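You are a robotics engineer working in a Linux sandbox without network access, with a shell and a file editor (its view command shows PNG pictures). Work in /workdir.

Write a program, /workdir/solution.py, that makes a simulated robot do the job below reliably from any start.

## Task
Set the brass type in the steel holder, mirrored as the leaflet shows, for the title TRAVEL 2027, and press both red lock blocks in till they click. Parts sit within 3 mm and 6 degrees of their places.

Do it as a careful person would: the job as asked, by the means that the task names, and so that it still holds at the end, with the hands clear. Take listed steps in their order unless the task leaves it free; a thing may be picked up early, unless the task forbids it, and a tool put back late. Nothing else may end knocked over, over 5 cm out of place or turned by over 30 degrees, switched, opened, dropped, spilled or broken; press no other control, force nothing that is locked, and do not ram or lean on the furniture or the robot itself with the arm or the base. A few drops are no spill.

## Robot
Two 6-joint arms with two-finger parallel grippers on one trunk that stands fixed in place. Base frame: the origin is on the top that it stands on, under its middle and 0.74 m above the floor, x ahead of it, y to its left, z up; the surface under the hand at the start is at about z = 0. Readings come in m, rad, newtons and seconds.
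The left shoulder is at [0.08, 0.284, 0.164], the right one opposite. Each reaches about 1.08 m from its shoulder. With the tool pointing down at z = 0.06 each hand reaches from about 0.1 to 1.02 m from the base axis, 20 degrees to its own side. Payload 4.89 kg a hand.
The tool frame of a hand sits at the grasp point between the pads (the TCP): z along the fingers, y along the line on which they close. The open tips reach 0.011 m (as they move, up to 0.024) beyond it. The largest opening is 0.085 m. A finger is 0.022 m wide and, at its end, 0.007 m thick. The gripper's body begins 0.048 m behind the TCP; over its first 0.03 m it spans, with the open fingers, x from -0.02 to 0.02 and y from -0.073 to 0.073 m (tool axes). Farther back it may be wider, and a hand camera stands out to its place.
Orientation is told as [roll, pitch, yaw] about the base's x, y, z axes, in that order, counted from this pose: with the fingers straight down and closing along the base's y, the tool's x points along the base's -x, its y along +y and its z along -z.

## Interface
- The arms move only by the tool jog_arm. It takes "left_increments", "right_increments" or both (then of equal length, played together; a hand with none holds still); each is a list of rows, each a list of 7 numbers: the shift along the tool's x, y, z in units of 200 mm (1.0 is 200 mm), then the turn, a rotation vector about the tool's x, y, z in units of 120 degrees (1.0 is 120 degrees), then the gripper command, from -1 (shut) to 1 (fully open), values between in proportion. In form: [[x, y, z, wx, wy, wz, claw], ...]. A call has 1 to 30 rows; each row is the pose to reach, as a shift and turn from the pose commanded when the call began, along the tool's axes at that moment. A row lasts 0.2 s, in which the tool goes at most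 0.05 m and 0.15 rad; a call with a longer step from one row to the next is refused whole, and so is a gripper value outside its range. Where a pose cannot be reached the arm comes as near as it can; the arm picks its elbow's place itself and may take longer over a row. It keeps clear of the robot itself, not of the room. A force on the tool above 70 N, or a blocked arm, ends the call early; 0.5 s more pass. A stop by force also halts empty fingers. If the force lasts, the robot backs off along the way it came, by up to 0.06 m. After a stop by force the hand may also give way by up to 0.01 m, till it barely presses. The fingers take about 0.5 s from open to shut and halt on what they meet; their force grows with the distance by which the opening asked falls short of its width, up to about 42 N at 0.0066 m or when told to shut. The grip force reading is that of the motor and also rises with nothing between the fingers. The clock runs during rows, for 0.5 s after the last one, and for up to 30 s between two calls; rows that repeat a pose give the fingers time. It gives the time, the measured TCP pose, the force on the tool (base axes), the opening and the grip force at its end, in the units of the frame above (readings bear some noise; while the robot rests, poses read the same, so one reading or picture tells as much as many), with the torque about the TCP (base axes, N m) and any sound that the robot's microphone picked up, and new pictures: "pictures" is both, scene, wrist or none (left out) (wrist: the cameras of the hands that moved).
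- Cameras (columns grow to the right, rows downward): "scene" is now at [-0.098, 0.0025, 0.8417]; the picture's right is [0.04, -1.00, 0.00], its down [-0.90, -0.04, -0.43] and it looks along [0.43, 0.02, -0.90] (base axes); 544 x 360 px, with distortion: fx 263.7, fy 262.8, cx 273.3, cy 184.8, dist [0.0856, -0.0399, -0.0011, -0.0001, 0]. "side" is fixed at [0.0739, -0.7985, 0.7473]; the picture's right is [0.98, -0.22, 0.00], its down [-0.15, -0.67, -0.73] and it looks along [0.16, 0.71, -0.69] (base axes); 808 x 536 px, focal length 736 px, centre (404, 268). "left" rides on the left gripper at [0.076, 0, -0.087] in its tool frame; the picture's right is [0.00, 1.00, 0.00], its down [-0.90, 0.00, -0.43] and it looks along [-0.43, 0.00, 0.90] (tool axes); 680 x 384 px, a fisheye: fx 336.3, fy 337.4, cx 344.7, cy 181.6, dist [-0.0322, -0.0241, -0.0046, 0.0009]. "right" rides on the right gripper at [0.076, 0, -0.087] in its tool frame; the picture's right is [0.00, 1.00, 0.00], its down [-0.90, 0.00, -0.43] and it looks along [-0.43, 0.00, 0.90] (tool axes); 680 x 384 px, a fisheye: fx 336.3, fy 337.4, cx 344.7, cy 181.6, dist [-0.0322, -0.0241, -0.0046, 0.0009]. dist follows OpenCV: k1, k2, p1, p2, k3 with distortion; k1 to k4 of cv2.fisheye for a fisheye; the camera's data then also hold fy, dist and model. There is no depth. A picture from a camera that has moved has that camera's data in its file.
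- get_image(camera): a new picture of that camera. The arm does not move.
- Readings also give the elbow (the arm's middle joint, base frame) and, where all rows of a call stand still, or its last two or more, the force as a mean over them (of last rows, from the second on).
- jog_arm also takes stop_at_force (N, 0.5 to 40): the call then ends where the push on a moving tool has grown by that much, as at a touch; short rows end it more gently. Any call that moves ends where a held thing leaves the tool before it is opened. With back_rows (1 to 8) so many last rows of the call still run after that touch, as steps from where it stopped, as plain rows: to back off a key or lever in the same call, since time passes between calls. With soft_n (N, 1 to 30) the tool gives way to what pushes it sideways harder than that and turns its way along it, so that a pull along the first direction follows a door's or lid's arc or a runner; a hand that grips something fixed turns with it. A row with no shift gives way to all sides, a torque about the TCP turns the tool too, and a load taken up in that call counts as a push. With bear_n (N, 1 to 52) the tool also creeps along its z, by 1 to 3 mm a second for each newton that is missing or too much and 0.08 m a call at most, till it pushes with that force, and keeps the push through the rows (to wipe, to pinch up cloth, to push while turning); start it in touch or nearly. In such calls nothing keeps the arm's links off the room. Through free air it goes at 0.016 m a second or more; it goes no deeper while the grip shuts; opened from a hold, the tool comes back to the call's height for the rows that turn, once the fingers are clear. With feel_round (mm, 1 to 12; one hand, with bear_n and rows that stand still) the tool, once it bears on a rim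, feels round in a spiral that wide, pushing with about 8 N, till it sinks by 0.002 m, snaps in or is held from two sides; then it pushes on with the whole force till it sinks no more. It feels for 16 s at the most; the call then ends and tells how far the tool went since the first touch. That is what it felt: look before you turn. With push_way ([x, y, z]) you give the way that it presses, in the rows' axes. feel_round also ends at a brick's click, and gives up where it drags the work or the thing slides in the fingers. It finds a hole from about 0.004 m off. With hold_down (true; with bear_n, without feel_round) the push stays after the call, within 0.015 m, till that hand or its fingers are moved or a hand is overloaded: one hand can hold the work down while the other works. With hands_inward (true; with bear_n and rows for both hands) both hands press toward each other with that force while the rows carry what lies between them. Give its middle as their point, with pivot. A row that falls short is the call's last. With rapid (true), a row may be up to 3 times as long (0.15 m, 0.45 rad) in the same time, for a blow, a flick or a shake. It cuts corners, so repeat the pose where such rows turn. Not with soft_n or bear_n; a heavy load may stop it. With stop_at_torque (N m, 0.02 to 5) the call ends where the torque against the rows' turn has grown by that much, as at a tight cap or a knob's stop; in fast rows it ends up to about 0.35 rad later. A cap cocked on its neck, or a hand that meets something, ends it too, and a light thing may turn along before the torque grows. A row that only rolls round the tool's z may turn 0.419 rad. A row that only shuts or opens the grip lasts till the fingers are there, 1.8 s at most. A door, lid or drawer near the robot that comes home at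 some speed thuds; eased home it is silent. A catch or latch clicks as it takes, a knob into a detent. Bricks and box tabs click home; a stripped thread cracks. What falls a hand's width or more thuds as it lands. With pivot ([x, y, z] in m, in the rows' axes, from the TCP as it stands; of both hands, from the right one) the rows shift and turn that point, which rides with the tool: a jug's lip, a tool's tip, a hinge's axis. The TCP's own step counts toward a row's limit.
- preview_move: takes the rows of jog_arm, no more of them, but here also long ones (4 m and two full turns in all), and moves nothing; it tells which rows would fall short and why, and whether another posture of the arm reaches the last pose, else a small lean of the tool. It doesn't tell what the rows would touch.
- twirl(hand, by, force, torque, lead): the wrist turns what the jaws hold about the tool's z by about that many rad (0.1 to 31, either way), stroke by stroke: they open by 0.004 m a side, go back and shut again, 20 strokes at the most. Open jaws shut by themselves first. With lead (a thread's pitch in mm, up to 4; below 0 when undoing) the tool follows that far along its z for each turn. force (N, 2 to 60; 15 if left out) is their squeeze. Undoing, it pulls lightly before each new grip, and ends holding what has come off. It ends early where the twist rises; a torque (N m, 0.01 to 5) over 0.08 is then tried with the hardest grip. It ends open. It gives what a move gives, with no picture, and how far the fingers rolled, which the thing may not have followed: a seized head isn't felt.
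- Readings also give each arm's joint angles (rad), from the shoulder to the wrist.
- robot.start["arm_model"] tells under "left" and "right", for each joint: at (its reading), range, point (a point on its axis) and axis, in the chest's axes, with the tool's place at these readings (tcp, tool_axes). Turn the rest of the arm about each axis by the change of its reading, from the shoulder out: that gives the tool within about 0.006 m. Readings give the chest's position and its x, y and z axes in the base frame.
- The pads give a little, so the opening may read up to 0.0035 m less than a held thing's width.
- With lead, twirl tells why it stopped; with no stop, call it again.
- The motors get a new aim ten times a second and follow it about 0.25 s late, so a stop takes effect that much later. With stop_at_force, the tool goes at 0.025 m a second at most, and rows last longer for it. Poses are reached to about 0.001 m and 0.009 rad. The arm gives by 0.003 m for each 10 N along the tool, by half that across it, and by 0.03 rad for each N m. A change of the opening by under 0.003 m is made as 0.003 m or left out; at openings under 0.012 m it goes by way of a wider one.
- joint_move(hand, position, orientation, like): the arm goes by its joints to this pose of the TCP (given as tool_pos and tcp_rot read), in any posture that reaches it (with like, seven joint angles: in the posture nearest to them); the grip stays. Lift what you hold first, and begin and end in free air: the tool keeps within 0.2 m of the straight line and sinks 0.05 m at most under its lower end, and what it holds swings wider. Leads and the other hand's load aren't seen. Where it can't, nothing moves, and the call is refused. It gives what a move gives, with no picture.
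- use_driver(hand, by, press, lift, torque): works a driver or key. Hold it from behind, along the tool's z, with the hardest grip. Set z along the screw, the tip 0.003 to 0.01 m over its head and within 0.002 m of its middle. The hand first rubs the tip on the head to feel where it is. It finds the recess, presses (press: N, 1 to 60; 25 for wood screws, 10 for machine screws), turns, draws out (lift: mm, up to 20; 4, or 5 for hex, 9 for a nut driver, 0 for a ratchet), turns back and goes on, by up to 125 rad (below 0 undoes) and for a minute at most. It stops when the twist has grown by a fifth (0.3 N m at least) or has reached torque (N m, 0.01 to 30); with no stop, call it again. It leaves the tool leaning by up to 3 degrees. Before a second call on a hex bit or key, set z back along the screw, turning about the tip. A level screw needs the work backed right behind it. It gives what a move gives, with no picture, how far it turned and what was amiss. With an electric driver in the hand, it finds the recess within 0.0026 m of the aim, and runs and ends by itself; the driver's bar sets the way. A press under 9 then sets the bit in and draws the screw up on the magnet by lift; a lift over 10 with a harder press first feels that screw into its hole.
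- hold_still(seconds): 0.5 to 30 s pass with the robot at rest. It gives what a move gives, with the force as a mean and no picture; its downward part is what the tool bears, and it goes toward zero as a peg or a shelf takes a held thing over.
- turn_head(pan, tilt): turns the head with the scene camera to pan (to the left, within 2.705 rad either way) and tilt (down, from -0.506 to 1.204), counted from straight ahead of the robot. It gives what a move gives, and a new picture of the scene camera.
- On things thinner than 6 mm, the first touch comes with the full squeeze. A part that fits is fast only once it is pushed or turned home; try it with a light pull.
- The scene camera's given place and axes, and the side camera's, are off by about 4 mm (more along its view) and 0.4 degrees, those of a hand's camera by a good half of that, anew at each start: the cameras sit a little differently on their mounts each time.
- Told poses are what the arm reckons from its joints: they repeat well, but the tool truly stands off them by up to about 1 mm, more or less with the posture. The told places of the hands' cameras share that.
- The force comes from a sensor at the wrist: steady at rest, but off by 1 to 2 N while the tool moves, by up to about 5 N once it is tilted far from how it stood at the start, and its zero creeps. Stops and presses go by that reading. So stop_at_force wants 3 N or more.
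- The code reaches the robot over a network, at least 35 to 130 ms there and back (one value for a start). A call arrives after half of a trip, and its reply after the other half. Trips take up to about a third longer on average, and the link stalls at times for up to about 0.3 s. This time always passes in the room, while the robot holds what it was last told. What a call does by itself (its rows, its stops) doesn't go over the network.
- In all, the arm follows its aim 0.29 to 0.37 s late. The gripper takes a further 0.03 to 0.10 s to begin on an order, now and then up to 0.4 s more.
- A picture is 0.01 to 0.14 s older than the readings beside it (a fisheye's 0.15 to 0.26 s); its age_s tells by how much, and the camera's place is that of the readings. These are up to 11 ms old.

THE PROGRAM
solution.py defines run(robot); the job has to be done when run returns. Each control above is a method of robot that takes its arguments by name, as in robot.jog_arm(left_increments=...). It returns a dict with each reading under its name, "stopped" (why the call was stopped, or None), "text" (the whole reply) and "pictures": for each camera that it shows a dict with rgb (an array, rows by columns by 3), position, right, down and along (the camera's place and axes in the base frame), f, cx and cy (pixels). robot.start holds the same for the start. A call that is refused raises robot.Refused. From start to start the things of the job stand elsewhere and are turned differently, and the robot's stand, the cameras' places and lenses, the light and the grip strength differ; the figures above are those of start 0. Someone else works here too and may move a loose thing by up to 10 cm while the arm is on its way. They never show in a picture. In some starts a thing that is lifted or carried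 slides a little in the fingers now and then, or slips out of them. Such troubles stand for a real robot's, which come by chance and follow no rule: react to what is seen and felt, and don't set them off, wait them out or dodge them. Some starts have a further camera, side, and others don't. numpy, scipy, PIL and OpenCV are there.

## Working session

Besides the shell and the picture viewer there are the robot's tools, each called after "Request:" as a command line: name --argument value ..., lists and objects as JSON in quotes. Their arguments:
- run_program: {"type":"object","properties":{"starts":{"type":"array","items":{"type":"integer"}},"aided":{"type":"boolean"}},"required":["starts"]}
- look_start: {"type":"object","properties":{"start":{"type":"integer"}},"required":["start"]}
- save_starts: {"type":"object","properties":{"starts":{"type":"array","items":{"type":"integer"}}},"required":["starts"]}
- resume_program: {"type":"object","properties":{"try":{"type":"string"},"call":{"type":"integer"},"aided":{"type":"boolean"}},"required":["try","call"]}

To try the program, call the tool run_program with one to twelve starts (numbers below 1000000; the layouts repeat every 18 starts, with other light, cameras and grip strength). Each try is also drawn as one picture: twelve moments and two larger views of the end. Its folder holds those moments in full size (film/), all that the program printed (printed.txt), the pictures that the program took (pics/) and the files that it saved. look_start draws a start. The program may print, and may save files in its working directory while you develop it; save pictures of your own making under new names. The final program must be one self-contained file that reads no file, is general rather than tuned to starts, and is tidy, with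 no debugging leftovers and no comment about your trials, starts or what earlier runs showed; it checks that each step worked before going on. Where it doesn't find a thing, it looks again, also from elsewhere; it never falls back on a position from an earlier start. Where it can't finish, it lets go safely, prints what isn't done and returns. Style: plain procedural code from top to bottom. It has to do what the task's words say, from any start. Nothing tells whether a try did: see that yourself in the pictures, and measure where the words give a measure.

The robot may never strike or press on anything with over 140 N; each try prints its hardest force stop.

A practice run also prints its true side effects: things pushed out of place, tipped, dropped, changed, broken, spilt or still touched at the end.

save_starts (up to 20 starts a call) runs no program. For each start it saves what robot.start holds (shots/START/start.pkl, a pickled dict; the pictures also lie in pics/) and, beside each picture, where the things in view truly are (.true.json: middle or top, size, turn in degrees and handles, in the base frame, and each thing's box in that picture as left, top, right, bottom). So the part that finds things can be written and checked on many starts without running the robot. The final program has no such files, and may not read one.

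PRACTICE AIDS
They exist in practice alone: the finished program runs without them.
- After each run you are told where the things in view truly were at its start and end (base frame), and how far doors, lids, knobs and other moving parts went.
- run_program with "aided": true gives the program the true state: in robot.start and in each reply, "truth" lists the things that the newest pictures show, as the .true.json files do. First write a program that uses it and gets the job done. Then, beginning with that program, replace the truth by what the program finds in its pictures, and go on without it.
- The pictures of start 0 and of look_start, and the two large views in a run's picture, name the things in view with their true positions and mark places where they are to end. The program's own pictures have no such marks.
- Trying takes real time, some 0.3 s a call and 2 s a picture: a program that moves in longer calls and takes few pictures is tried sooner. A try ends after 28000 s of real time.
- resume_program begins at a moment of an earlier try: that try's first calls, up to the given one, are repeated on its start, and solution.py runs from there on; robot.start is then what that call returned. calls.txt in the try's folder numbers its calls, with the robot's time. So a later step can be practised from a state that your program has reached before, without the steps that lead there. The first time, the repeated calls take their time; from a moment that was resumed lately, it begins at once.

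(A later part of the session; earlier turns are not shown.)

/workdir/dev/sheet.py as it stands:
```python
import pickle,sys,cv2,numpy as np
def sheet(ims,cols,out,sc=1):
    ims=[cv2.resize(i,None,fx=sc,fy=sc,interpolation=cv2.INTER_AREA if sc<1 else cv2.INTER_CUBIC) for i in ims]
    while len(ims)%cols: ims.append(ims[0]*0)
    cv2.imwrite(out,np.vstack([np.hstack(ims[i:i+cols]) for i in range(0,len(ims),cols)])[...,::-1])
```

```bash
cd /workdir && cat src/d_task.py
```

```text
# ---------------------------------------------------------------- looking for things

def slots():
    """Kind and centre, in the holder's frame, of each place in the order of the leaflet."""
    return [SimpleNamespace(kind=kind, first=i == 0, centre=np.array(
                [-CHANNEL_END + 12 * MM, y, FLOOR_Z + LOCK_SIZE[2] / 2] if kind == "lock" else
                [CHANNEL_END - (i + 0.5) * TYPE_SIZE[0], y, FLOOR_Z + TYPE_SIZE[2] / 2]))
            for y, kinds in ROWS for i, kind in enumerate(kinds)]


def holder_now():
    """The holder as the working hand measured it; the arms differ by a millimetre or two."""
    return state.holder.get(state.hand, state.holder.get(other_hand()))


def part_in(slot, holder):
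    return new_part(slot.kind, on_holder(holder, slot.centre), about_z(holder[2]))


def placed_parts():
    return [part_in(slot, holder_now()) for slot in state.placed]


def lane_views(variant):
    """Views along the lane, from the holder out over the far tray; variants look from elsewhere."""
    way = -SIDE[state.hand]
    x, z, yaw = [(LANE_X, 0.135, 90), (0.25, 0.17, -40), (0.23, 0.17, 170)][variant % 3]
    poses = [tool_pose([x, way * y, z], way * yaw * DEG) for y in np.arange(-0.14, 0.43, 0.08)]
    return [look_from(pose) for pose in poses if can_reach(pose)]


def locate_holder(views=(), calibrate=False):
    """Find the holder and measure it from four sides."""
    holder = find_holder(views)
    for variant in range(4):
        if holder is not None:
            middle = middle_yaw(tool_pose([holder[0], holder[1], 0.1], 0))
            poses = [tool_pose(about_z(middle + turn) @ [ahead, 0, z] + [holder[0], holder[1], 0], middle + turn)
                     for turn, ahead, z in [(2.3, 0.033, CARRY_Z), (0.8, 0.017, 0.15),
                                            (-0.8, 0.033, CARRY_Z), (-2.3, 0.017, 0.15)]]
            close = [look_from(pose) for pose in poses if can_reach(pose)]
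            for start in (holder, find_holder(close)) if close else ():
                if start is not None:
                    mount = state.mount[state.hand]
                    covers = [part_in(slot, start) for slot in state.placed]
                    fit = fit_holder(close, start, [6, 4, 3, 2, 1.2, 1], covers, calibrate and len(close) > 2)
                    if fit.share > 0.55:
                        other = state.holder.get(other_hand(), fit.holder)
                        if apart(other, fit.holder) > 4 * MM or abs(wrap(other[2] - fit.holder[2])) > 1.5 * DEG:
                            del state.holder[other_hand()]
                        state.holder[state.hand] = fit.holder
                        return
                    state.mount[state.hand] = mount
        holder = find_holder(lane_views(variant))
    raise Hitch("the holder was not found")


def on_its_support(part):
    """The part at the height of the surface it stands on, if that is one of the known ones."""
    foot = part.centre[2] - half_height(part)
    nearest = min(RESTING_HEIGHTS, key=lambda z: abs(z - foot))
    return nudged(part, [0, 0, nearest - foot, 0]) if abs(nearest - foot) < 3 * MM else part


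def take_note(views, middle=None):
    """Replace what is known of the loose parts in these views, or around the middle given."""
    placed = placed_parts()
    types = read_types(views) if middle is None else read_types(views[:4], middle, 0.08)
    seen = types + find_blocks(views, types + placed + state.loose * (middle is not None), middle)
    seen = [on_its_support(part) for part in seen if all(apart(part.centre, p.centre) > 9 * MM for p in placed)]
    kept = [part for part in state.loose if all(apart(part.centre, p.centre) > 14 * MM for p in seen)
            and (middle is not None or len(views_of(views, part.centre, 38 * DEG)) < 2)]
    state.loose = kept + seen
    return seen


def survey():
    set_fingers(FULLY_OPEN)
    views = lane_views(state.surveys // 2)
    state.surveys += 1
    holder = find_holder(views)
    if state.hand not in state.holder or holder is not None and apart(holder, holder_now()) > 5 * MM:
        locate_holder(views, calibrate=not state.mount[state.hand].any())
    take_note(views)


def examine(part):
    """Look at a part from all sides that can be reached; give it as it is then seen, or None."""
    state.opening[state.hand] = 0.06
    way = -SIDE[state.hand]
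    level = part.axes[:, abs(part.axes[2]).argmin()]
    yaws = sorted(heading(level) + np.arange(4) * 90 * DEG, key=lambda yaw: wrap(yaw - middle_yaw(aim())))
    poses = [tool_pose(part.centre + about_z(yaw) @ [-0.01, 0, 0.066], yaw) for yaw in yaws]
    near_x = np.clip(part.centre[0], 0.225 if abs(part.centre[1]) > 0.25 else 0.15, 0.23)
    poses = [tool_pose([x, part.centre[1] + way * 0.03, 0.105], way * 90 * DEG)
             for x in (near_x, near_x + 0.05)] + poses
    views = [look_from(pose) for pose in poses if leaflet_room(pose) > 0 and can_reach(pose)]
    forget(part)
    views = views_of(views, part.centre)
    seen = [p for p in take_note(views, part.centre + UP * half_height(part))
            if apart(p.centre, part.centre) < 25 * MM]
    if not seen:
        return None
    found = min(seen, key=lambda p: apart(p.centre, part.centre))
    if found.kind not in GLYPHS:
        forget(found)
        found = on_its_support(fit_resting(views, found.kind, found.centre)[0])
        state.loose.append(found)
    return found


def forget(part):
    state.loose = [other for other in state.loose if other is not part]


def refit(view, part):
    """The part as one close view shows it at its known height, or None if it is not there."""
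    if part.kind in GLYPHS:
        starts = [nudged(part, np.r_[shift, 0]) for shift in grid(7.5 * MM, 7.5 * MM, 2.5 * MM).reshape(-1, 3)]
        differs = glyph_comparison(view, part)
        fit = fit_glyph([view], min(starts, key=lambda start: np.sum(differs(start) ** 2)), 3000)
        return fit if fit.score > 0.75 else None
    fit = fit_outline([view], part, (6, 3, 1.5), 500)
    return fit if fit.score > 0.4 else None


# ---------------------------------------------------------------- taking and putting down

HOVER = 50 * MM
PAD_SHIFT = 3 * MM
SET_DOWN_SPOTS = [np.array([x, side * y, 0]) for y in (0.145, 0.19, 0.12) for x in (0.07, 0.04) for side in (1, -1)]


def leaflet_room(pose):
    """How far the hand and its camera stay from the nearest place that the leaflet can have."""
    corners = pose[:3] + np.array([[0.1, 0, -0.087], [0, 0.05, -0.03], [0, -0.05, -0.03]]) @ attitude(pose).T
    return min(0.31 + 0.5 * z - x + max(0, abs(y) - 0.33) for x, y, z in corners)


def grasp_pose(part, yaw, lean=0.0, shift=0.0):
    """The pose whose finger tips reach to the middle of a type, or of an upright lock's knob."""
    tips = part.centre + UP * 1.5 * MM - part.axes[:, 0] * shift
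    if part.kind == "lock":
        tips = tips + part.axes[:, 2] * (3 * MM if is_upright(part) else 7 * MM)
    pose = tool_pose(tips, yaw, lean)
    return shifted(pose, -FINGER_TIP * attitude(pose)[:, 2])


def grip_widths(part, yaw):
    """The part's width between fingers at this yaw, and the least that they may close on."""
    across = abs(about_z(yaw)[:, 1] @ part.axes) @ size_of(part)
    if part.kind == "lock":
        return (KNOB_WIDTH + 2 * MM if is_upright(part) else across), KNOB_WIDTH
    return across, (across if part.kind in GLYPHS else TYPE_SIZE[0])


def crowding(part, yaw):
    """How many points of the open fingers would come down on other parts."""
    inner = grip_widths(part, yaw)[0] / 2 + 3.5 * MM
    finger = grid(24 * MM, 8 * MM, 2 * MM).reshape(-1, 3) + [0, inner + 4 * MM, 0]
    points = part.centre + np.vstack([finger, -finger]) @ about_z(yaw).T
    others = [other for other in state.loose + placed_parts() if apart(other.centre, part.centre) > 9 * MM]
    return sum((abs((points - other.centre) * [1, 1, 0] @ other.axes) < size_of(other) / 2).all(1).sum()
               for other in others)


def can_take(pose):
    return can_reach(shifted(pose, UP * HOVER), -UP * (HOVER + 2 * MM))


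def carried(pose):
    """The held part as it is with the tool at this pose."""
    part, axes = state.held.part, attitude(pose)
    return new_part(part.kind, pose[:3] + axes @ part.centre, axes @ part.axes)


def note_held(part, width):
    pose = measured_pose()
    axes = attitude(pose)
    state.held = SimpleNamespace(width=width, part=new_part(
        part.kind, (part.centre - pose[:3]) @ axes, axes.T @ part.axes))


def pick(part, yaw, lean=0.0, shift=0.0):
    """Look at the part once more from just above, take it and lift it."""
    width, least = grip_widths(part, yaw)
    state.opening[state.hand] = width + (7 * MM if part.kind in GLYPHS else 10 * MM)
    seen = refit(look_from(shifted(grasp_pose(part, yaw, lean, shift), UP * HOVER)), part)
    if seen is None:
        forget(part)
        raise Hitch(f"the {part.kind} is not where it was seen")
    yaw = aim()[3] + heading((seen.axes @ part.axes.T)[:, 0])
    move([shifted(grasp_pose(seen, yaw, lean, shift), UP * 19 * MM)])
    forget(part)
    if touch(-UP * 19 * MM, step=5 * MM) > 3.5 * MM:
        raise Hitch(f"the fingers met something beside the {part.kind}")
    set_fingers(0)
    if not least - 2 * MM < reading("width") < max(width, 26 * MM) + 2 * MM:
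        raise Hitch(f"the fingers did not close on the {part.kind} as they should")
    across = attitude(aim())[:, 1]
    seen.centre += across * ((reading("tool_pos") - seen.centre) @ across)
    note_held(seen, reading("width"))
    rise_to(max(CARRY_Z, aim()[2] + 30 * MM))


def let_go(room=7 * MM):
    width, state.held = reading("width"), None
    set_fingers(min(width + room, FULLY_OPEN))


def free_spots():
    """Places behind the trays with nothing near, the nearest to the hand first."""
    def is_free(spot):
        x, y, _ = in_holder(holder_now(), spot)
        return (not (abs(x) < 0.115 and -0.085 < y < 0.13)
                and all(apart(spot, part.centre) > 55 * MM for part in state.loose))
    return sorted(filter(is_free, SET_DOWN_SPOTS), key=lambda spot: spot[1] * aim()[1] < 0)


def set_down(yaws, lean, upright=False):
    """Put the held part on a free spot, with the tool at the first of the yaws that it can reach."""
    for spot, yaw in [(spot, yaw) for spot in free_spots() for yaw in yaws]:
        pose = tool_pose([0, 0, 0], yaw, lean)
        part = carried(pose)
        pose = shifted(pose, spot + UP * half_height(part) - part.centre)
        if can_take(pose):
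            move(route(shifted(pose, UP * HOVER)))
            move([shifted(aim(), -UP * (HOVER - 15 * MM))])
            touch(-UP * 21 * MM, step=3 * MM)
            part = carried(measured_pose())
            let_go(12 * MM)
            rise_to(CARRY_Z)
            fall = np.cross(part.axes[:, abs(part.axes[2]).argmax()], UP)
            fall *= np.sign(part.axes[2, abs(part.axes[2]).argmax()])
            part.axes = about(fall) @ part.axes
            state.loose.append(on_its_support(part))
            return
    raise Hitch("no free spot to put a part down is in reach")


def is_set_down(part):
    return any(apart(part.centre, spot) < 15 * MM for spot in SET_DOWN_SPOTS)


def open_directions():
    """Directions in which the hand has room to lean at the set-down spots, the best first."""
    return SIDE[state.hand] * np.array([25, 5, 45, -20]) * DEG


def move_aside(part):
    """Take a part by whichever faces can be reached and put it where there is room all round."""
    level = part.axes[:, abs(part.axes[2]).argmin()]
    yaws = heading(level) + np.arange(4) * 90 * DEG
    if part.kind == "lock" and is_upright(part):
        yaws = heading(level) + np.arange(12) * 30 * DEG
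    grasps = sorted([(yaw, lean * DEG) for lean in (0, 12, -12, 24, -24, 36) for yaw in yaws],
                    key=lambda grasp: crowding(part, grasp[0]) + abs(grasp[1]) * 10
                    - min(0, leaflet_room(grasp_pose(part, *grasp))) * 1000)
    for yaw, lean in grasps:
        if can_take(grasp_pose(part, yaw, lean)):
            pick(part, yaw, lean)
            front = part.axes[:, 2] if abs(part.axes[2, 2]) < 0.5 else part.axes[:, 0]
            turns = [direction + half for half in (0, np.pi) for direction in open_directions()]
            return set_down([yaw + turn - heading(front) for turn in turns], lean)
    forget(part)
    raise Hitch(f"the {part.kind} cannot be reached")


def turn_up(part):
    """Bring a lying or unread part one step nearer to standing face up."""
    use_hand_for(part.centre)
    part = examine(part)
    if part is None or is_upright(part) and part.kind != "brass":
        return
    if is_set_down(part) and not is_upright(part):
        front = part.axes[:, 2] if part.axes[2, 2] > -0.5 else part.axes[:, 0]
        for yaw in heading(front) + np.array([0, np.pi][:1 + (part.axes[2, 2] < -0.5)]):
            if np.cos(yaw - open_directions()[0]) > 0.6 and can_take(grasp_pose(part, yaw, 50 * DEG)):
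                pick(part, yaw, 50 * DEG)
                return set_down(open_directions() + np.pi, -30 * DEG)
    move_aside(part)


# ---------------------------------------------------------------- setting the holder

DROP_GAP = 4 * MM


def pose_for(slot, holder, back=0.0):
    """The tool pose that puts the held part into the slot, or that far short of it."""
    held = carried(tool_pose([0, 0, 0], 0))
    pose = tool_pose([0, 0, 0], holder[2] - heading(held.axes[:, 0]))
    return shifted(pose, on_holder(holder, slot.centre - [back, 0, 0]) - carried(pose).centre)


def take_for(part, slot):
    """Pick the part up so that it can go straight into the slot; False if there is no such way."""
    ways = [(part, 0), (part, np.pi)]
    if part.kind in SAME_BOTH_WAYS:
        turned = nudged(part, [0, 0, 0, np.pi])
        ways += [(turned, 0), (turned, np.pi)]
    plans = []
    for way, half in ways:
        yaw = heading(way.axes[:, 0]) + half
        take = grasp_pose(way, yaw, 0, PAD_SHIFT)
        put = grasp_pose(part_in(slot, holder_now()), holder_now()[2] + half, 0, PAD_SHIFT + DROP_GAP)
        room = min(leaflet_room(take), leaflet_room(put), 0.04)
        twist = max(abs(wrap(pose[3] - middle_yaw(pose))) for pose in (take, put))
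        if crowding(way, yaw) < 3 and twist < 2.97:
            plans.append((twist - 100 * room, way, yaw, take, put))
    for _, way, yaw, take, put in sorted(plans, key=lambda plan: plan[0]):
        if can_take(take) and can_take(put):
            part.axes = way.axes
            pick(part, yaw, 0, PAD_SHIFT)
            return True
    return False


def height_over(pose):
    return reading("tool_pos")[2] - pose[2]


def insert(slot):
    """Lower the held part into its channel and slide it up to its neighbour."""
    gap = 0 if slot.kind == "lock" else DROP_GAP
    above = pose_for(slot, holder_now(), gap)
    above[2] = CARRY_Z
    view = look_from(above)
    held = carried(measured_pose())
    fit = fit_holder([view], holder_now(), [3, 2, 1.2], placed_parts() + [held])
    if fit.share < 0.4:
        locate_holder([view])
        raise Hitch("the holder has been moved")
    seen = refit(view, held)
    if seen is None or apart(seen.centre, held.centre) > 2 * MM:
        raise Hitch(f"the {slot.kind} has shifted in the fingers")
    if slot.kind == "lock":
        note_held(new_part(held.kind, held.centre, seen.axes), state.held.width)
    seat = pose_for(slot, fit.holder, gap)
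    seat[3] = aim()[3] + wrap(seat[3] - aim()[3])
    move([shifted(seat, UP * 27 * MM)])
    touch(-UP * 28.5 * MM, step=5 * MM)
    for _ in range(2):
        if height_over(seat) > 4 * MM:
            jog([aim()], bear_n=8, feel_round=3)
    if height_over(seat) > 4 * MM:
        raise Hitch(f"the {slot.kind} did not go into the channel")
    if gap:
        along = about_z(fit.holder[2])[:, 0]
        move([shifted(aim(), UP * 0.8 * MM)])
        for force in (4, 9):
            left = (seat - aim())[:3] @ along + gap
            if left > 0.8 * MM:
                touch(along * (left + 2 * MM), force, 1.5 * MM)
    let_go()
    state.placed.append(slot)
    view = move([np.r_[aim()[:2], CARRY_Z - 10 * MM, aim()[3:]]], picture=True)
    if not sits_right(view, slot, fit.holder):
        state.placed.pop()
        raise Hitch(f"the {slot.kind} does not sit in its place")


def sits_right(view, slot, holder):
    wanted = part_in(slot, holder)
    seen = refit(view, wanted)
    return seen is not None and apart(seen.centre, wanted.centre) < 2.5 * MM


def clicked():
    return any("snap" in sound or "click" in sound for sound in state.sounds)


def press_lock(slot):
    """Press the lock's knob with the shut fingers, harder and harder until it clicks."""
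    knob = part_in(slot, holder_now()).centre + UP * (LOCK_SIZE[2] / 2 + FINGER_TIP)
    knob -= about_z(holder_now()[2])[:, 0] * 2 * MM
    set_fingers(0)
    move([tool_pose(knob + UP * 8 * MM, aim()[3])])
    touch(-UP * 12 * MM, step=2 * MM)
    for force in (15, 30, 42, 52):
        if clicked():
            break
        jog([aim()] * 6, bear_n=force)
    jog(path_through([shifted(aim(), UP * 45 * MM)], 0.02), stop_at_force=40)
    state.aim[state.hand] = measured_pose()
    return clicked()


def recover():
    """After a hitch, get clear of everything with an empty hand."""
    if not state.held and state.opening[state.hand] == 0:
        let_go(10 * MM)
    rise_to(CARRY_Z)
    if state.held:
        lean = aim()[4:] @ about_z(aim()[3])[:2, 1]
        set_down([direction + half for half in (0, np.pi) for direction in open_directions()], lean)


def next_step(slot):
    """Do the next thing that brings a part into this slot; True once it is in."""
    def effort(part):
        return (apart(part.centre, holder_now()) > 0.09, not is_set_down(part),
                not within_reach(state.hand, part.centre), -part.score)
    ready = [part for part in state.loose if part.kind == slot.kind and is_upright(part)]
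    lying = [part for part in state.loose if part.kind == ("lock" if slot.kind == "lock" else "brass")]
    if ready:
        part = min(ready, key=effort)
        use_hand_for(part.centre)
        if state.hand not in state.holder:
            locate_holder()
        if take_for(part, slot):
            state.sounds.clear()
            insert(slot)
            return True
        if is_set_down(part):
            change_hands()
        else:
            move_aside(part)
    elif lying:
        turn_up(min(lying, key=effort))
    else:
        if state.surveyed == state.hand:
            change_hands()
        survey()
        state.surveyed = state.hand
    return False


def fill(slot):
    """Bring the right part into the slot, trying again after each hitch."""
    state.surveyed = None
    for _ in range(25):
        try:
            recover()
            if next_step(slot):
                return True
        except Hitch as hitch:
            print(f"While setting the {slot.kind}: {hitch}; trying again.")
            state.surveyed = None
    return False


def run(robot):
    begin(robot)
    for hand in SIDE:
        state.hand = hand
        park()
    unpark()
    survey()
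    change_hands()
    survey()
    for slot in slots():
        if not fill(slot):
            print(f"Not done: the {slot.kind} and what follows it.")
            break
        if slot.kind == "lock" and not press_lock(slot):
            print("Not done: a lock block did not click.")
    park()
```

```bash
cd /workdir && ls runs runs/012_start0 && cat dev/load.py && head -c 9000 runs/012_start5/printed.txt
```

```text
runs:
002_start0
003_start0
004_start0
005_start0
006_start3
007_start3
008_start3
009_start1
009_start11
009_start12
009_start13
009_start6
009_start9
010_start0
011_start1
012_start0
012_start1
012_start5

runs/012_start0:
calls.txt
film
film.png
pics
printed.txt
solution.py
views.pkl
import pickle,time,sys,glob,os
exec(''.join(open(f).read() for f in sorted(glob.glob('/workdir/src/[a-z]_*.py'))))
from sheet import sheet
state.mount={h:np.zeros(6) for h in SIDE}
NAMES={'letter t type':'T','letter r type':'R','letter a type':'A','letter v type':'V','letter e type':'E','letter l type':'L','diamond type':'diamond','figure two type':'2','figure nought type':'0','figure seven type':'7','red lock block':'lock'}
def compare(parts,T,verbose=False):
    out=[]
    for p in parts:
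        t=min([t for t in T if t['name'] in NAMES],key=lambda t:apart(t['centre'],p.centre))
        d=(p.centre-t['centre'])*1000; k=NAMES[t['name']]
        e=np.degrees(wrap(heading(p.axes[:,0] if is_upright(p) else p.axes[:,2])-np.radians(t['yaw'])))
        if k in SAME_BOTH_WAYS and not t['tilt']: e=(e+90)%180-90
        bad=np.linalg.norm(d)>3 or abs(e)>2.5 or (k!=p.kind and not t['tilt']) or (t['tilt']==0)!=is_upright(p) or p.score<(0.88 if p.kind in GLYPHS else 0.6)
        if bad or verbose: print('    ','BAD' if bad else '   ',p.kind,k,t['tilt'],p.centre.round(3),'err',d.round(1),round(e,1),'up',p.axes[2].round(1),'score',round(p.score,2))
        out.append(id(t))
    return out
  29.5 r survey()
  42.8 r locate_holder(7 views)
         fit_holder 4 H[184.  38.] -264.47 n59 sh0.13 d [ 2.4  1.7 12.4] [ 1.5 -0.8  9.  -0.2  0.3  0. ]
         fit_holder 4 H[244.3  27. ] -263.76 n274 sh0.84 d [ 1.8 -1.1 -0.6] [ 1.3  0.3 -0.6 -2.8  0.2  0. ]
  59.8 r   take_note(7 views) -> [diamond[ 220.6 -225.8   25.3] y90.4 up[0. 0. 1.] s0.99, V[ 220.7 -174.4   22.6] y-90.1 up[0. 0. 1.] s0.98, diamond[220.4 161.6  19.5] y89.8 up[0. 0. 1.] s0.97, 7[ 158.8 -174.2   19.5] y-90.0 up[0. 0. 1.] s0.97, A[158.6 265.8  19.5] y-90.2 up[0. 0. 1.] s0.97, 2[257.4 275.9  11.5] y171.9 up[0. 0. 1.] s0.97, 0[256.4 213.   11.5] y-2.1 up[0. 0. 1.] s0.97, E[164.5 359.   11.5] y57.8 up[0. 0. 1.] s0.94, T[231.5 360.2  11.5] y-145.4 up[0. 0. 1.] s0.93, lock[158.9 317.6  21. ] y89.4 up[0. 0. 1.] s0.74]
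  59.8 r change_hands()
  92.6 l survey()
 105.9 l locate_holder(7 views)
         fit_holder 4 H[244.7  28.1] -263.83 n362 sh0.87 d [0.6 0.9 2.9] [ 0.9 -0.1  2.8 -0.7  0.9  0. ]
 125.2 l   take_note(7 views) -> [diamond[220.9 164.5  25.5] y89.9 up[0. 0. 1.] s0.98, diamond[ 220.8 -225.3   19.5] y90.0 up[0. 0. 1.] s0.97, 0[256.3 214.3  15.3] y-1.6 up[0. 0. 1.] s0.97, 7[ 158.6 -173.2   19.5] y-89.8 up[0. 0. 1.] s0.96, V[ 220.9 -173.    19.5] y-90.0 up[0. 0. 1.] s0.95, R[ 220.9 -277.1   19.5] y-90.2 up[0. 0. 1.] s0.95, L[ 120.2 -298.1   11.5] y7.0 up[0. 0. 1.] s0.94, 2[ 165.8 -328.4   11.5] y-104.1 up[0. 0. 1.] s0.92, lock[ 158.9 -276.9   21. ] y89.9 up[0. 0. 1.] s0.73]
 133.1 l change_hands()
 159.8 r pick(T[231.5 360.2  11.5] y-145.4 up[0. 0. 1.] s0.93, 0.6044, 0, 0.0030)
 163.7 r   refit(view, T[231.5 360.2  11.5] y-145.4 up[0. 0. 1.] s0.93) -> T[231.9 360.5  11.5] y-145.5 up[0. 0. 1.] s0.98
 166.2 r   touch([ -0.  -0. -19.]) -> 0.0000
 168.5 r insert(slot:T)
         fit_holder 1 H[244.5  27. ] -263.89 n27 sh0.68 d [ 0.1  0.  -2.3] 
 174.2 r   refit(view, T[216.8  77.4  71.8] y96.5 up[-0. -0.  1.] s0.00) -> T[216.4  76.6  71.8] y96.4 up[-0. -0.  1.] s0.96
 177.6 r   touch([ -0.   -0.  -28.5]) -> 0.0013
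 180.2 r   touch([-0.6  6.   0. ], 4, 0.0015) -> 0.0025
 182.7 r   refit(view, T[216.5  81.4  29.5] y96.1 up[0. 0. 1.] s0.00) -> T[216.1  80.5  29.5] y95.8 up[0. 0. 1.] s0.99
 183.7 r change_hands()
 210.1 l pick(R[ 220.9 -277.1   19.5] y-90.2 up[0. 0. 1.] s0.95, -1.5742, 0, 0.0030)
 213.5 l   refit(view, R[ 220.9 -277.1   19.5] y-90.2 up[0. 0. 1.] s0.95) -> R[ 220.7 -277.6   19.5] y-90.2 up[0. 0. 1.] s0.96
While setting the R: the arm did not get to its aim (out of reach); trying again.
 215.5 l pick(R[ 220.9 -277.1   19.5] y-90.2 up[0. 0. 1.] s0.95, -1.5742, 0, 0.0030)
 216.9 l   refit(view, R[ 220.9 -277.1   19.5] y-90.2 up[0. 0. 1.] s0.95) -> R[ 221.  -277.7   19.5] y-90.5 up[0. 0. 1.] s0.97
 219.4 l   touch([ -0.  -0. -19.]) -> 0.0000
 221.8 l insert(slot:R)
         fit_holder 1 H[244.5  28.1] -263.81 n33 sh0.80 d [-0.2 -0.   0.3] 
 228.9 l   refit(view, R[218.6  60.5  69.6] y96.0 up[ 0. -0.  1.] s0.00) -> R[217.9  63.4  69.6] y96.4 up[ 0. -0.  1.] s0.96
While setting the R: the R has shifted in the fingers; trying again.
 229.9 l set_down([0.4363, 0.0873, 0.7854, -0.3491, 3.5779, 3.2289, 3.9270, 2.7925], 0.0000)
 236.6 l   touch([ -0.  -0. -21.]) -> 0.0059
 238.9 l pick(R[ 70.5 145.1  11.5] y25.1 up[-0. -0.  1.] s0.00, 3.5800, 0, 0.0030)
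 247.3 l   refit(view, R[ 70.5 145.1  11.5] y25.1 up[-0. -0.  1.] s0.00) -> R[ 69.6 146.7  11.5] y24.9 up[-0. -0.  1.] s0.95
 249.9 l   touch([ -0.  -0. -19.]) -> 0.0000
 252.2 l insert(slot:R)
         fit_holder 1 H[244.9  27.7] -263.97 n38 sh0.60 d [ 0.3 -0.4 -2.5] 
 256.1 l   refit(view, R[219.5  60.8  71.9] y95.9 up[-0.  0.  1.] s0.00) -> R[219.3  61.6  71.9] y95.8 up[-0.  0.  1.] s0.95
 259.4 l   touch([ -0.   -0.  -28.5]) -> 0.0015
 261.8 l   touch([-0.6  6.   0. ], 4, 0.0015) -> 0.0035
 263.6 l   touch([-0.4  3.5  0. ], 9, 0.0015) -> 0.0034
 266.1 l   refit(view, R[219.   64.1  29.5] y96.0 up[0. 0. 1.] s0.00) -> R[219.1  63.5  29.5] y95.9 up[0. 0. 1.] s0.96
 267.1 l change_hands()
While setting the A: the arm did not get to its aim (out of reach); trying again.
 285.0 r pick(A[158.6 265.8  19.5] y-90.2 up[0. 0. 1.] s0.97, 1.5666, 0, 0.0030)
 294.1 r   refit(view, A[158.6 265.8  19.5] y-90.2 up[0. 0. 1.] s0.97) -> A[158.5 266.5  19.5] y-90.0 up[0. 0. 1.] s0.97
 296.6 r   touch([ -0.  -0. -19.]) -> 0.0000
 299.0 r insert(slot:A)
         fit_holder 1 H[244.4  26.4] -263.93 n49 sh0.75 d [ 0.1 -0.6 -2.9] 
 305.9 r   refit(view, A[221.3  41.6  70.7] y96.3 up[ 0. -0.  1.] s0.00) -> A[220.7  41.2  70.7] y96.3 up[ 0. -0.  1.] s0.96
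 308.8 r   touch([ -0.   -0.  -28.5]) -> 0.0000
 311.5 r   touch([-0.6  6.   0. ], 4, 0.0015) -> 0.0021
 314.5 r   refit(view, A[220.3  45.   29.5] y96.1 up[0. 0. 1.] s0.00) -> A[220.4  44.7  29.5] y96.1 up[0. 0. 1.] s0.99
 315.5 r pick(V[ 220.9 -173.    19.5] y-90.0 up[0. 0. 1.] s0.95, -1.5711, 0, 0.0030)
 318.5 r   refit(view, V[ 220.9 -173.    19.5] y-90.0 up[0. 0. 1.] s0.95) -> V[ 220.5 -174.2   19.5] y-90.1 up[0. 0. 1.] s0.98
 321.1 r   touch([ -0.  -0. -19.]) -> 0.0000
 323.4 r insert(slot:V)
         fit_holder 1 H[244.1  27.6] -263.79 n65 sh0.80 d [-0.2  0.6 -0.5] 
 330.5 r   refit(view, V[223.2  24.1  71.1] y96.1 up[ 0. -0.  1.] s0.00) -> V[223.   24.4  71.1] y96.6 up[ 0. -0.  1.] s0.94
 333.4 r   touch([ -0.   -0.  -28.5]) -> 0.0000
 335.9 r   touch([-0.6  6.   0. ], 4, 0.0015) -> 0.0024
 339.0 r   refit(view, V[221.9  28.2  29.5] y96.2 up[0. 0. 1.] s0.00) -> V[222.5  28.2  29.5] y96.4 up[0. 0. 1.] s0.98
 339.9 r move_aside(E[164.5 359.   11.5] y57.8 up[0. 0. 1.] s0.94)
 339.9 r pick(E[164.5 359.   11.5] y57.8 up[0. 0. 1.] s0.94, 2.5793, -0.2094)
 344.1 r   refit(view, E[164.5 359.   11.5] y57.8 up[0. 0. 1.] s0.94) -> E[164.2 360.1  11.5] y57.6 up[0. 0. 1.] s0.94
 346.6 r   touch([ -0.  -0. -19.]) -> 0.0000
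 348.9 r set_down([1.1345, 1.4835, 0.7854, 1.9199, 4.2761, 4.6251, 3.9270, 5.0615], -0.2094)
 356.6 r   touch([ -0.  -0. -21.]) -> 0.0065
 359.9 r pick(E[ 70.8 144.9  11.5] y-25.2 up[ 0. -0.  1.] s0.00, -0.4405, 0, 0.0030)
 366.1 r   refit(view, E[ 70.8 144.9  11.5] y-25.2 up[ 0. -0.  1.] s0.00) -> E[ 70.8 143.8  11.5] y-24.9 up[ 0. -0.  1.] s0.98
 368.7 r   touch([ -0.  -0. -19.]) -> 0.0000
 371.0 r insert(slot:E)
         fit_holder 1 H[244.   27.7] -263.71 n68 sh0.92 d [-0.3  0.7  0.8] 
 377.1 r   refit(view, E[225.1   5.7  71.4] y96.1 up[-0.  0.  1.] s0.00) -> E[224.8   6.   71.4] y95.5 up[-0.  0.  1.] s0.94
 380.4 r   touch([ -0.   -0.  -28.5]) -> 0.0016
 382.9 r   touch([-0.7  6.   0. ], 4, 0.0015) -> 0.0024
 385.4 r   refit(view, E[223.8  10.4  29.5] y96.3 up[0. 0. 1.] s0.00) -> E[223.9   9.9  29.5] y96.6 up[0. 0. 1.] s0.98
 386.4 r change_hands()
 410.3 l move_aside(L[ 120.2 -298.1   11.5] y7.0 up[0. 0. 1.] s0.94)
 410.3 l pick(L[ 120.2 -298.1   11.5] y7.0 up[0. 0. 1.] s0.94, 4.8349, 0.0000)
 414.3 l   refit(view, L[ 120.2 -298.1   11.5] y7.0 up[0. 0. 1.] s0.94) -> L[ 120.5 -298.4   11.5] y7.5 up[0. 0. 1.] s0.98
 416.8 l   touch([ -0.  -0. -19.]) -> 0.0000
While setting the L: the arm did not get to its aim (out of reach); trying again.
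 420.1 l set_down([0.4363, 0.0873, 0.7854, -0.3491, 3.5779, 3.2289, 3.9270, 2.7925], 0.0020)
 429.1 l   touch([ -0.  -0. -21.]) -> 0.0062
 431.4 l pick(L[  70.5 -145.5   11.5] y115.2 up[-0. -0.  1.] s0.00, 5.1524, 0, 0.0030)
 437.6 l   refit(view, L[  70.5 -145.5   11.5] y115.2 up[-0. -0.  1.] s0.00) -> L[  71.2 -144.4   11.5] y115.7 up[-0. -0.  1.] s0.97
 440.2 l   touch([ -0.  -0. -19.]) -> 0.0000
 442.5 l insert(slot:L)
         fit_holder 1 H[244.6  28.1] -263.94 n29 sh0.72 d [-0.1 -0.  -2.1] 
 445.4 l   refit(view, L[227.3 -11.4  70.4] y96.1 up[0. 0. 1.] s0.00) -> L[227.3 -12.2  70.4] y95.9 up[0. 0. 1.] s0.94
 448.6 l   touch([ -0.   -0.  -28.5]) -> 0.0014
 451.2 l   touch([-0.6  6.   0. ], 4, 0.0015) -> 0.0028
 454.3 l   refit(view, L[226.2  -7.   29.5] y96.1 up[0. 0. 1.] s0.00) -> L[226.5  -8.   29.5] y96.8 up[0. 0. 1.] s0.97
 455.2 l pick(lock[ 158.9 -276.9   21. ] y89.9 up[0. 0. 1.] s0.73, 4.7105, 0, 0.0030)
 458.5 l   refit(view, lock[ 158.9 -276.9   21. ] y89.9 up[0. 0. 1.] s0.73) -> lock[ 158.4 -277.3   21. ] y91.8 up[0. 0. 1.] s0.80
 461.1 l   touch([ -0.  -0. -19.]) -> 0.0000
 463.6 l insert(slot:lock)
         fit_holder 1 H[244.8  27.9] -263.68 n50 sh0.91 d [ 0.1 -0.2  2.5] 
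 466.5 l   refit(view, lock[228.9 -27.4  68.1] y96.3 up[0. 0. 1.] s0.00) -> lock[229.2 -28.1  68. ] y94.7 up[0. 0. 1.] s0.56
 469.7 l   touch([ -0.   -0.  -28.5]) -> 0.0029
 472.2 l   refit(view, lock[228.8 -28.2  31. ] y96.3 up[0. 0. 1.] s0.00) -> None
While setting the lock: the lock does not sit in its place; trying again.
 473.2 l change_hands()
 496.8 r pick(lock[158.9 317.6  21. ] y89.4 up[0. 0. 1.] s0.74, 1.5597, 0, 0.0030)
 500.3 r   refit(view, lock[158.9 317.6  21. ] y89.4 up[0. 0. 1.] s0.74) -> lock[159.1 320.6  21. ] y89.4 up[0. 0. 1.] s0.78
 502.9 r   touch([ -0.  -0. -19.]) -> 0.0000
 505.2 r insert(slot:lock)
         fit_holder 1 H[244.1  27.7] -263.74 n56 sh0.92 d [-0.3  0.7  0.4] 
 508.6 r   refit(view, lock[229.  -30.   69
```

```bash
cd /workdir && head -c 7000 runs/012_start0/printed.txt; cat shots/0/pics/*scene.true.json | head -c 3500
```

```text
  29.5 r survey()
  43.9 r locate_holder(7 views)
         fit_holder 4 H[220.3 -31.6] -268.78 n424 sh0.89 d [ 0.6 -3.3  1. ] [-0.7 -2.  -5.8 -3.8 -0.8 -0. ]
  60.7 r   take_note(7 views) -> [V[ 228.7 -222.3   19.5] y-89.6 up[0. 0. 1.] s0.98, diamond[221.  112.2  19.5] y90.0 up[0. 0. 1.] s0.98, 2[ 228.4 -170.4   19.5] y-89.8 up[0. 0. 1.] s0.97, 0[220.9 216.1  19.5] y90.6 up[0. 0. 1.] s0.97, 2[216.8 310.5  11.5] y75.8 up[0. 0. 1.] s0.96, A[159.1 216.1  19.5] y-90.5 up[0. 0. 1.] s0.96, E[253.8 317.6  11.5] y-178.8 up[0. 0. 1.] s0.95, T[220.9 164.   19.5] y-89.5 up[0. 0. 1.] s0.95, lock[159.2 268.3  21. ] y89.6 up[0. 0. 1.] s0.83]
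  60.7 r change_hands()
  93.9 l survey()
 108.4 l locate_holder(7 views)
         fit_holder 4 H[218.6 -33.3] -268.97 n384 sh0.91 d [ 2.8 -0.5  0.9] [1.9 0.3 2.  0.8 2.6 0. ]
 127.6 l   take_note(7 views) -> [T[219.5 162.9  19.5] y-89.9 up[0. 0. 1.] s0.99, diamond[ 226.3 -275.3   19.5] y90.3 up[0. 0. 1.] s0.99, A[157.6 215.4  19.5] y-89.9 up[0. 0. 1.] s0.99, 0[219.5 215.4  19.5] y90.1 up[0. 0. 1.] s0.98, L[ 164.6 -275.3   19.5] y-89.6 up[0. 0. 1.] s0.97, V[ 226.3 -223.1   19.5] y-90.1 up[0. 0. 1.] s0.97, 7[ 220.4 -368.1   11.5] y160.2 up[0. 0. 1.] s0.97, diamond[219.4 110.9  19.5] y90.0 up[0. 0. 1.] s0.97, R[ 226.4 -327.1   19.5] y-90.3 up[0. 0. 1.] s0.97, 2[ 226.1 -171.4   19.5] y-90.0 up[0. 0. 1.] s0.96, lock[ 164.7 -326.9   21. ] y89.6 up[0. 0. 1.] s0.80]
 135.5 l pick(T[219.5 162.9  19.5] y-89.9 up[0. 0. 1.] s0.99, 1.5731, 0, 0.0030)
 146.5 l   refit(view, T[219.5 162.9  19.5] y-89.9 up[0. 0. 1.] s0.99) -> T[219.9 163.5  19.5] y-90.1 up[0. 0. 1.] s0.97
 149.1 l   touch([ -0.  -0. -19.]) -> 0.0000
 151.5 l insert(slot:T)
         fit_holder 1 H[218.8 -33.5] -268.91 n23 sh0.57 d [ 0.2 -0.2  0.9] 
 158.5 l   refit(view, T[195.9  19.1  71.5] y90.9 up[-0.  0.  1.] s0.00) -> T[194.4  16.8  71.5] y91.3 up[-0.  0.  1.] s0.96
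While setting the T: the T has shifted in the fingers; trying again.
 159.5 l set_down([0.4363, 0.0873, 0.7854, -0.3491, 3.5779, 3.2289, 3.9270, 2.7925], 0.0000)
 168.5 l   touch([ -0.  -0. -21.]) -> 0.0055
 170.9 l pick(T[ 70.2 144.4  11.5] y-155.2 up[ 0. -0.  1.] s0.00, 0.4326, 0, 0.0030)
 172.6 l   refit(view, T[ 70.2 144.4  11.5] y-155.2 up[ 0. -0.  1.] s0.00) -> T[ 69.4 143.8  11.5] y-155.0 up[ 0. -0.  1.] s0.98
 175.2 l   touch([ -0.  -0. -19.]) -> 0.0000
 177.6 l insert(slot:T)
         fit_holder 1 H[218.9 -33.8] -268.76 n28 sh0.70 d [ 0.3 -0.5  3.5] 
 183.6 l   refit(view, T[195.9  19.3  71.4] y91.1 up[-0. -0.  1.] s0.00) -> T[194.6  16.1  71.4] y91.0 up[-0. -0.  1.] s0.97
While setting the T: the T has shifted in the fingers; trying again.
 184.7 l set_down([0.4363, 0.0873, 0.7854, -0.3491, 3.5779, 3.2289, 3.9270, 2.7925], 0.0000)
 193.7 l   touch([ -0.  -0. -21.]) -> 0.0060
 196.1 l pick(T[ 70.  144.5  11.5] y-155.2 up[-0. -0.  1.] s0.00, 0.4334, 0, 0.0030)
 197.8 l   refit(view, T[ 70.  144.5  11.5] y-155.2 up[-0. -0.  1.] s0.00) -> T[ 70.4 144.3  11.5] y-154.7 up[-0. -0.  1.] s0.97
 200.4 l   touch([ -0.  -0. -19.]) -> 0.0000
 202.8 l insert(slot:T)
         fit_holder 1 H[219.2 -33.6] -268.75 n26 sh0.65 d [ 0.6 -0.3  3.7] 
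 208.9 l   refit(view, T[196.   19.6  71.5] y91.1 up[-0.  0.  1.] s0.00) -> T[194.9  16.6  71.5] y91.0 up[-0.  0.  1.] s0.97
While setting the T: the T has shifted in the fingers; trying again.
 209.9 l set_down([0.4363, 0.0873, 0.7854, -0.3491, 3.5779, 3.2289, 3.9270, 2.7925], 0.0000)
 219.1 l   touch([ -0.  -0. -21.]) -> 0.0058
 221.5 l pick(T[ 70.6 144.3  11.5] y-155.1 up[-0.  0.  1.] s0.00, 0.4349, 0, 0.0030)
 223.2 l   refit(view, T[ 70.6 144.3  11.5] y-155.1 up[-0.  0.  1.] s0.00) -> T[ 70.4 144.5  11.5] y-154.6 up[-0.  0.  1.] s0.97
 225.8 l   touch([ -0.  -0. -19.]) -> 0.0000
 228.2 l insert(slot:T)
         fit_holder 1 H[219.  -33.7] -268.94 n29 sh0.72 d [ 0.4 -0.5  0.4] 
 234.1 l   refit(view, T[195.8  18.8  71.4] y91.2 up[-0. -0.  1.] s0.00) -> T[194.3  16.   71.4] y91.5 up[-0. -0.  1.] s0.97
While setting the T: the T has shifted in the fingers; trying again.
 235.2 l set_down([0.4363, 0.0873, 0.7854, -0.3491, 3.5779, 3.2289, 3.9270, 2.7925], 0.0000)
 244.2 l   touch([ -0.  -0. -21.]) -> 0.0059
 246.6 l pick(T[ 70.1 144.4  11.5] y-155.0 up[ 0. -0.  1.] s0.00, 0.4355, 0, 0.0030)
 248.3 l   refit(view, T[ 70.1 144.4  11.5] y-155.0 up[ 0. -0.  1.] s0.00) -> T[ 70.3 144.5  11.5] y-154.9 up[ 0. -0.  1.] s0.98
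 250.9 l   touch([ -0.  -0. -19.]) -> 0.0000
 253.3 l insert(slot:T)
         fit_holder 1 H[219.3 -33.6] -268.69 n22 sh0.55 d [ 0.7 -0.3  4.8] 
 259.3 l   refit(view, T[196.1  19.7  71.3] y91.1 up[-0.  0.  1.] s0.00) -> T[195.   16.9  71.3] y90.9 up[-0.  0.  1.] s0.97
While setting the T: the T has shifted in the fingers; trying again.
 260.4 l set_down([0.4363, 0.0873, 0.7854, -0.3491, 3.5779, 3.2289, 3.9270, 2.7925], 0.0000)
 269.5 l   touch([ -0.  -0. -21.]) -> 0.0059
 271.9 l pick(T[ 70.6 144.5  11.5] y-155.0 up[-0.  0.  1.] s0.00, 0.4359, 0, 0.0030)
 273.6 l   refit(view, T[ 70.6 144.5  11.5] y-155.0 up[-0.  0.  1.] s0.00) -> T[ 70.6 144.6  11.5] y-154.8 up[-0.  0.  1.] s0.98
 276.2 l   touch([ -0.  -0. -19.]) -> 0.0000
 278.6 l insert(slot:T)
         fit_holder 1 H[218.9 -33.6] -268.96 n28 sh0.70 d [ 0.3 -0.4  0.1] 
 284.6 l   refit(view, T[196.   19.6  71.8] y91.2 up[-0. -0.  1.] s0.00) -> T[194.7  16.9  71.8] y91.0 up[-0. -0.  1.] s0.97
While setting the T: the T has shifted in the fingers; trying again.
 285.6 l set_down([0.4363, 0.0873, 0.7854, -0.3491, 3.5779, 3.2289, 3.9270, 2.7925], 0.0000)
 294.7 l   touch([ -0.  -0. -21.]) -> 0.0060
 297.1 l pick(T[ 70.2 144.5  11.5] y-154.8 up[ 0. -0.  1.] s0.00, 0.4390, 0, 0.0030)
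 298.8 l   refit(view, T[ 70.2 144.5  11.5] y-154.8 up[ 0. -0.  1.] s0.00) -> T[ 70.3 144.3  11.5] y-154.6 up[ 0. -0.  1.] s0.98
 301.4 l   touch([ -0.  -0. -19.]) -> 0.0000
 303.8 l insert(slot:T)
         fit_holder 1 H[219.3 -33.7] -268.83 n28 sh0.70 d [ 0.7 -0.4  2.4] 
 309.9 l   refit(view, T[196.2  18.9  71.5] y91.3 up[-0.  0.  1.] s0.00) -> T[195.2  16.4  71.5] y91.2 up[-0.  0.  1.] s0.97
While setting the T: the T has shifted in the fingers; trying again.
 310.9 l set_down([0.4363, 0.0873, 0.7854, -0.3491, 3.5779, 3.2289, 3.9270, 2.7925], 0.0000)
 319.9 l   touch([ -0.  -0. -21.]) -> 0.0058
 322.3 l pick(T[ 69.8 144.7  11.5] y-155.2 up[-0. -0.  1.] s0.00, 0.4332, 0, 0.0030)
 324.0 l   refit(view, T[ 69.8 144.7  11.5] y-155.2 up[-0. -0.  1.] s0.00) -> T[ 69.8 144.5  11.5] y-154.7 up[-0. -0.  1.] s0.98
 326.6 l   touch([ -0.  -0. -19.]) -> 0.0000
 329.1 l insert(slot:T)
         fit_holder 1 H[218.8 -33.6] -268.91 n30 sh0.75 d [ 0.2 -0.4  1. ] 
 335.2 l   refit(view, T[195.8  19.   71. ] y91.1 up[-0.  0.  1.] s0.00) -> T[194.1  16.   71. ] y91.1 up[-0.  0.  1.] s0.97
While setting the T: the T has shifted in the fingers; trying again.
 336.4 l set_down([0.4363, 0.0873, 0.7854, -0.3491, 3.5779, 3.2289, 3.9270, 2.7925], 0.0000)
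 345.4 l   touch([ -0.  -0. -21.]) -> 0.0059
 348.0 l pick(T[ 69.9 144.5  11.5] y-155.2 up[-0.  0.  1.] s0.00, 0.4327, 0, 0{"time_s": 0.0, "things": [{"name": "steel type holder", "centre": [0.195, -0.033, 0.015], "size": [0.156, 0.144, 0.029], "yaw": 91.0, "tilt": 0, "foot_top_z": [0.0, 0.029], "box": [264, 193, 313, 236]}, {"name": "letter t type", "centre": [0.221, 0.164, 0.02], "size": [0.018, 0.025, 0.023], "yaw": -90.0, "tilt": 0, "foot_top_z": [0.008, 0.031], "box": [226, 200, 233, 210]}, {"name": "letter r type", "centre": [0.228, -0.327, 0.02], "size": [0.018, 0.025, 0.023], "yaw": -90.0, "tilt": 0, "foot_top_z": [0.008, 0.031], "box": [373, 203, 382, 212]}, {"name": "letter a type", "centre": [0.159, 0.216, 0.02], "size": [0.018, 0.025, 0.023], "yaw": -90.0, "tilt": 0, "foot_top_z": [0.008, 0.031], "box": [207, 218, 215, 227]}, {"name": "letter v type", "centre": [0.228, -0.223, 0.02], "size": [0.018, 0.025, 0.023], "yaw": -90.0, "tilt": 0, "foot_top_z": [0.008, 0.031], "box": [342, 202, 349, 211]}, {"name": "letter e type", "centre": [0.254, 0.317, 0.012], "size": [0.018, 0.025, 0.023], "yaw": -179.0, "tilt": 0, "foot_top_z": [0.0, 0.023], "box": [181, 192, 191, 199]}, {"name": "letter l type", "centre": [0.166, -0.275, 0.02], "size": [0.018, 0.025, 0.023], "yaw": -90.0, "tilt": 0, "foot_top_z": [0.008, 0.031], "box": [360, 220, 368, 230]}, {"name": "diamond type", "centre": [0.228, -0.275, 0.02], "size": [0.018, 0.025, 0.023], "yaw": -90.0, "tilt": 0, "foot_top_z": [0.008, 0.031], "box": [357, 202, 366, 212]}, {"name": "figure two type", "centre": [0.217, 0.31, 0.012], "size": [0.018, 0.025, 0.023], "yaw": 75.0, "tilt": 0, "foot_top_z": [0.0, 0.023], "box": [181, 201, 191, 210]}, {"name": "figure nought type", "centre": [0.221, 0.216, 0.02], "size": [0.018, 0.025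, 0.023], "yaw": -90.0, "tilt": 0, "foot_top_z": [0.008, 0.031], "box": [210, 200, 218, 209]}, {"name": "figure two type", "centre": [0.228, -0.171, 0.02], "size": [0.018, 0.025, 0.023], "yaw": -90.0, "tilt": 0, "foot_top_z": [0.008, 0.031], "box": [326, 202, 333, 211]}, {"name": "figure seven type", "centre": [0.222, -0.368, 0.012], "size": [0.018, 0.025, 0.023], "yaw": 160.0, "tilt": 0, "foot_top_z": [0.0, 0.023], "box": [385, 207, 395, 216]}, {"name": "diamond type", "centre": [0.221, 0.112, 0.02], "size": [0.018, 0.025, 0.023], "yaw": -90.0, "tilt": 0, "foot_top_z": [0.008, 0.031], "box": [241, 201, 248, 210]}, {"name": "red lock block", "centre": [0.159, 0.268, 0.021], "size": [0.022, 0.025, 0.026], "yaw": -90.0, "tilt": 0, "foot_top_z": [0.008, 0.034], "box": [196, 218, 200, 227]}, {"name": "red lock block", "centre": [0.166, -0.327, 0.021], "size": [0.022, 0.025, 0.026], "yaw": -90.0, "tilt": 0, "foot_top_z": [0.008, 0.034], "box": [376, 222, 385, 231]}, {"name": "type leaflet", "centre": [0.435, -0.018, 0.133], "size": [0.42, 0.193, 0.265], "yaw": -102.0, "tilt": 0, "foot_top_z": [0.0, 0.265], "box": [222, 77, 366, 190]}]}
```

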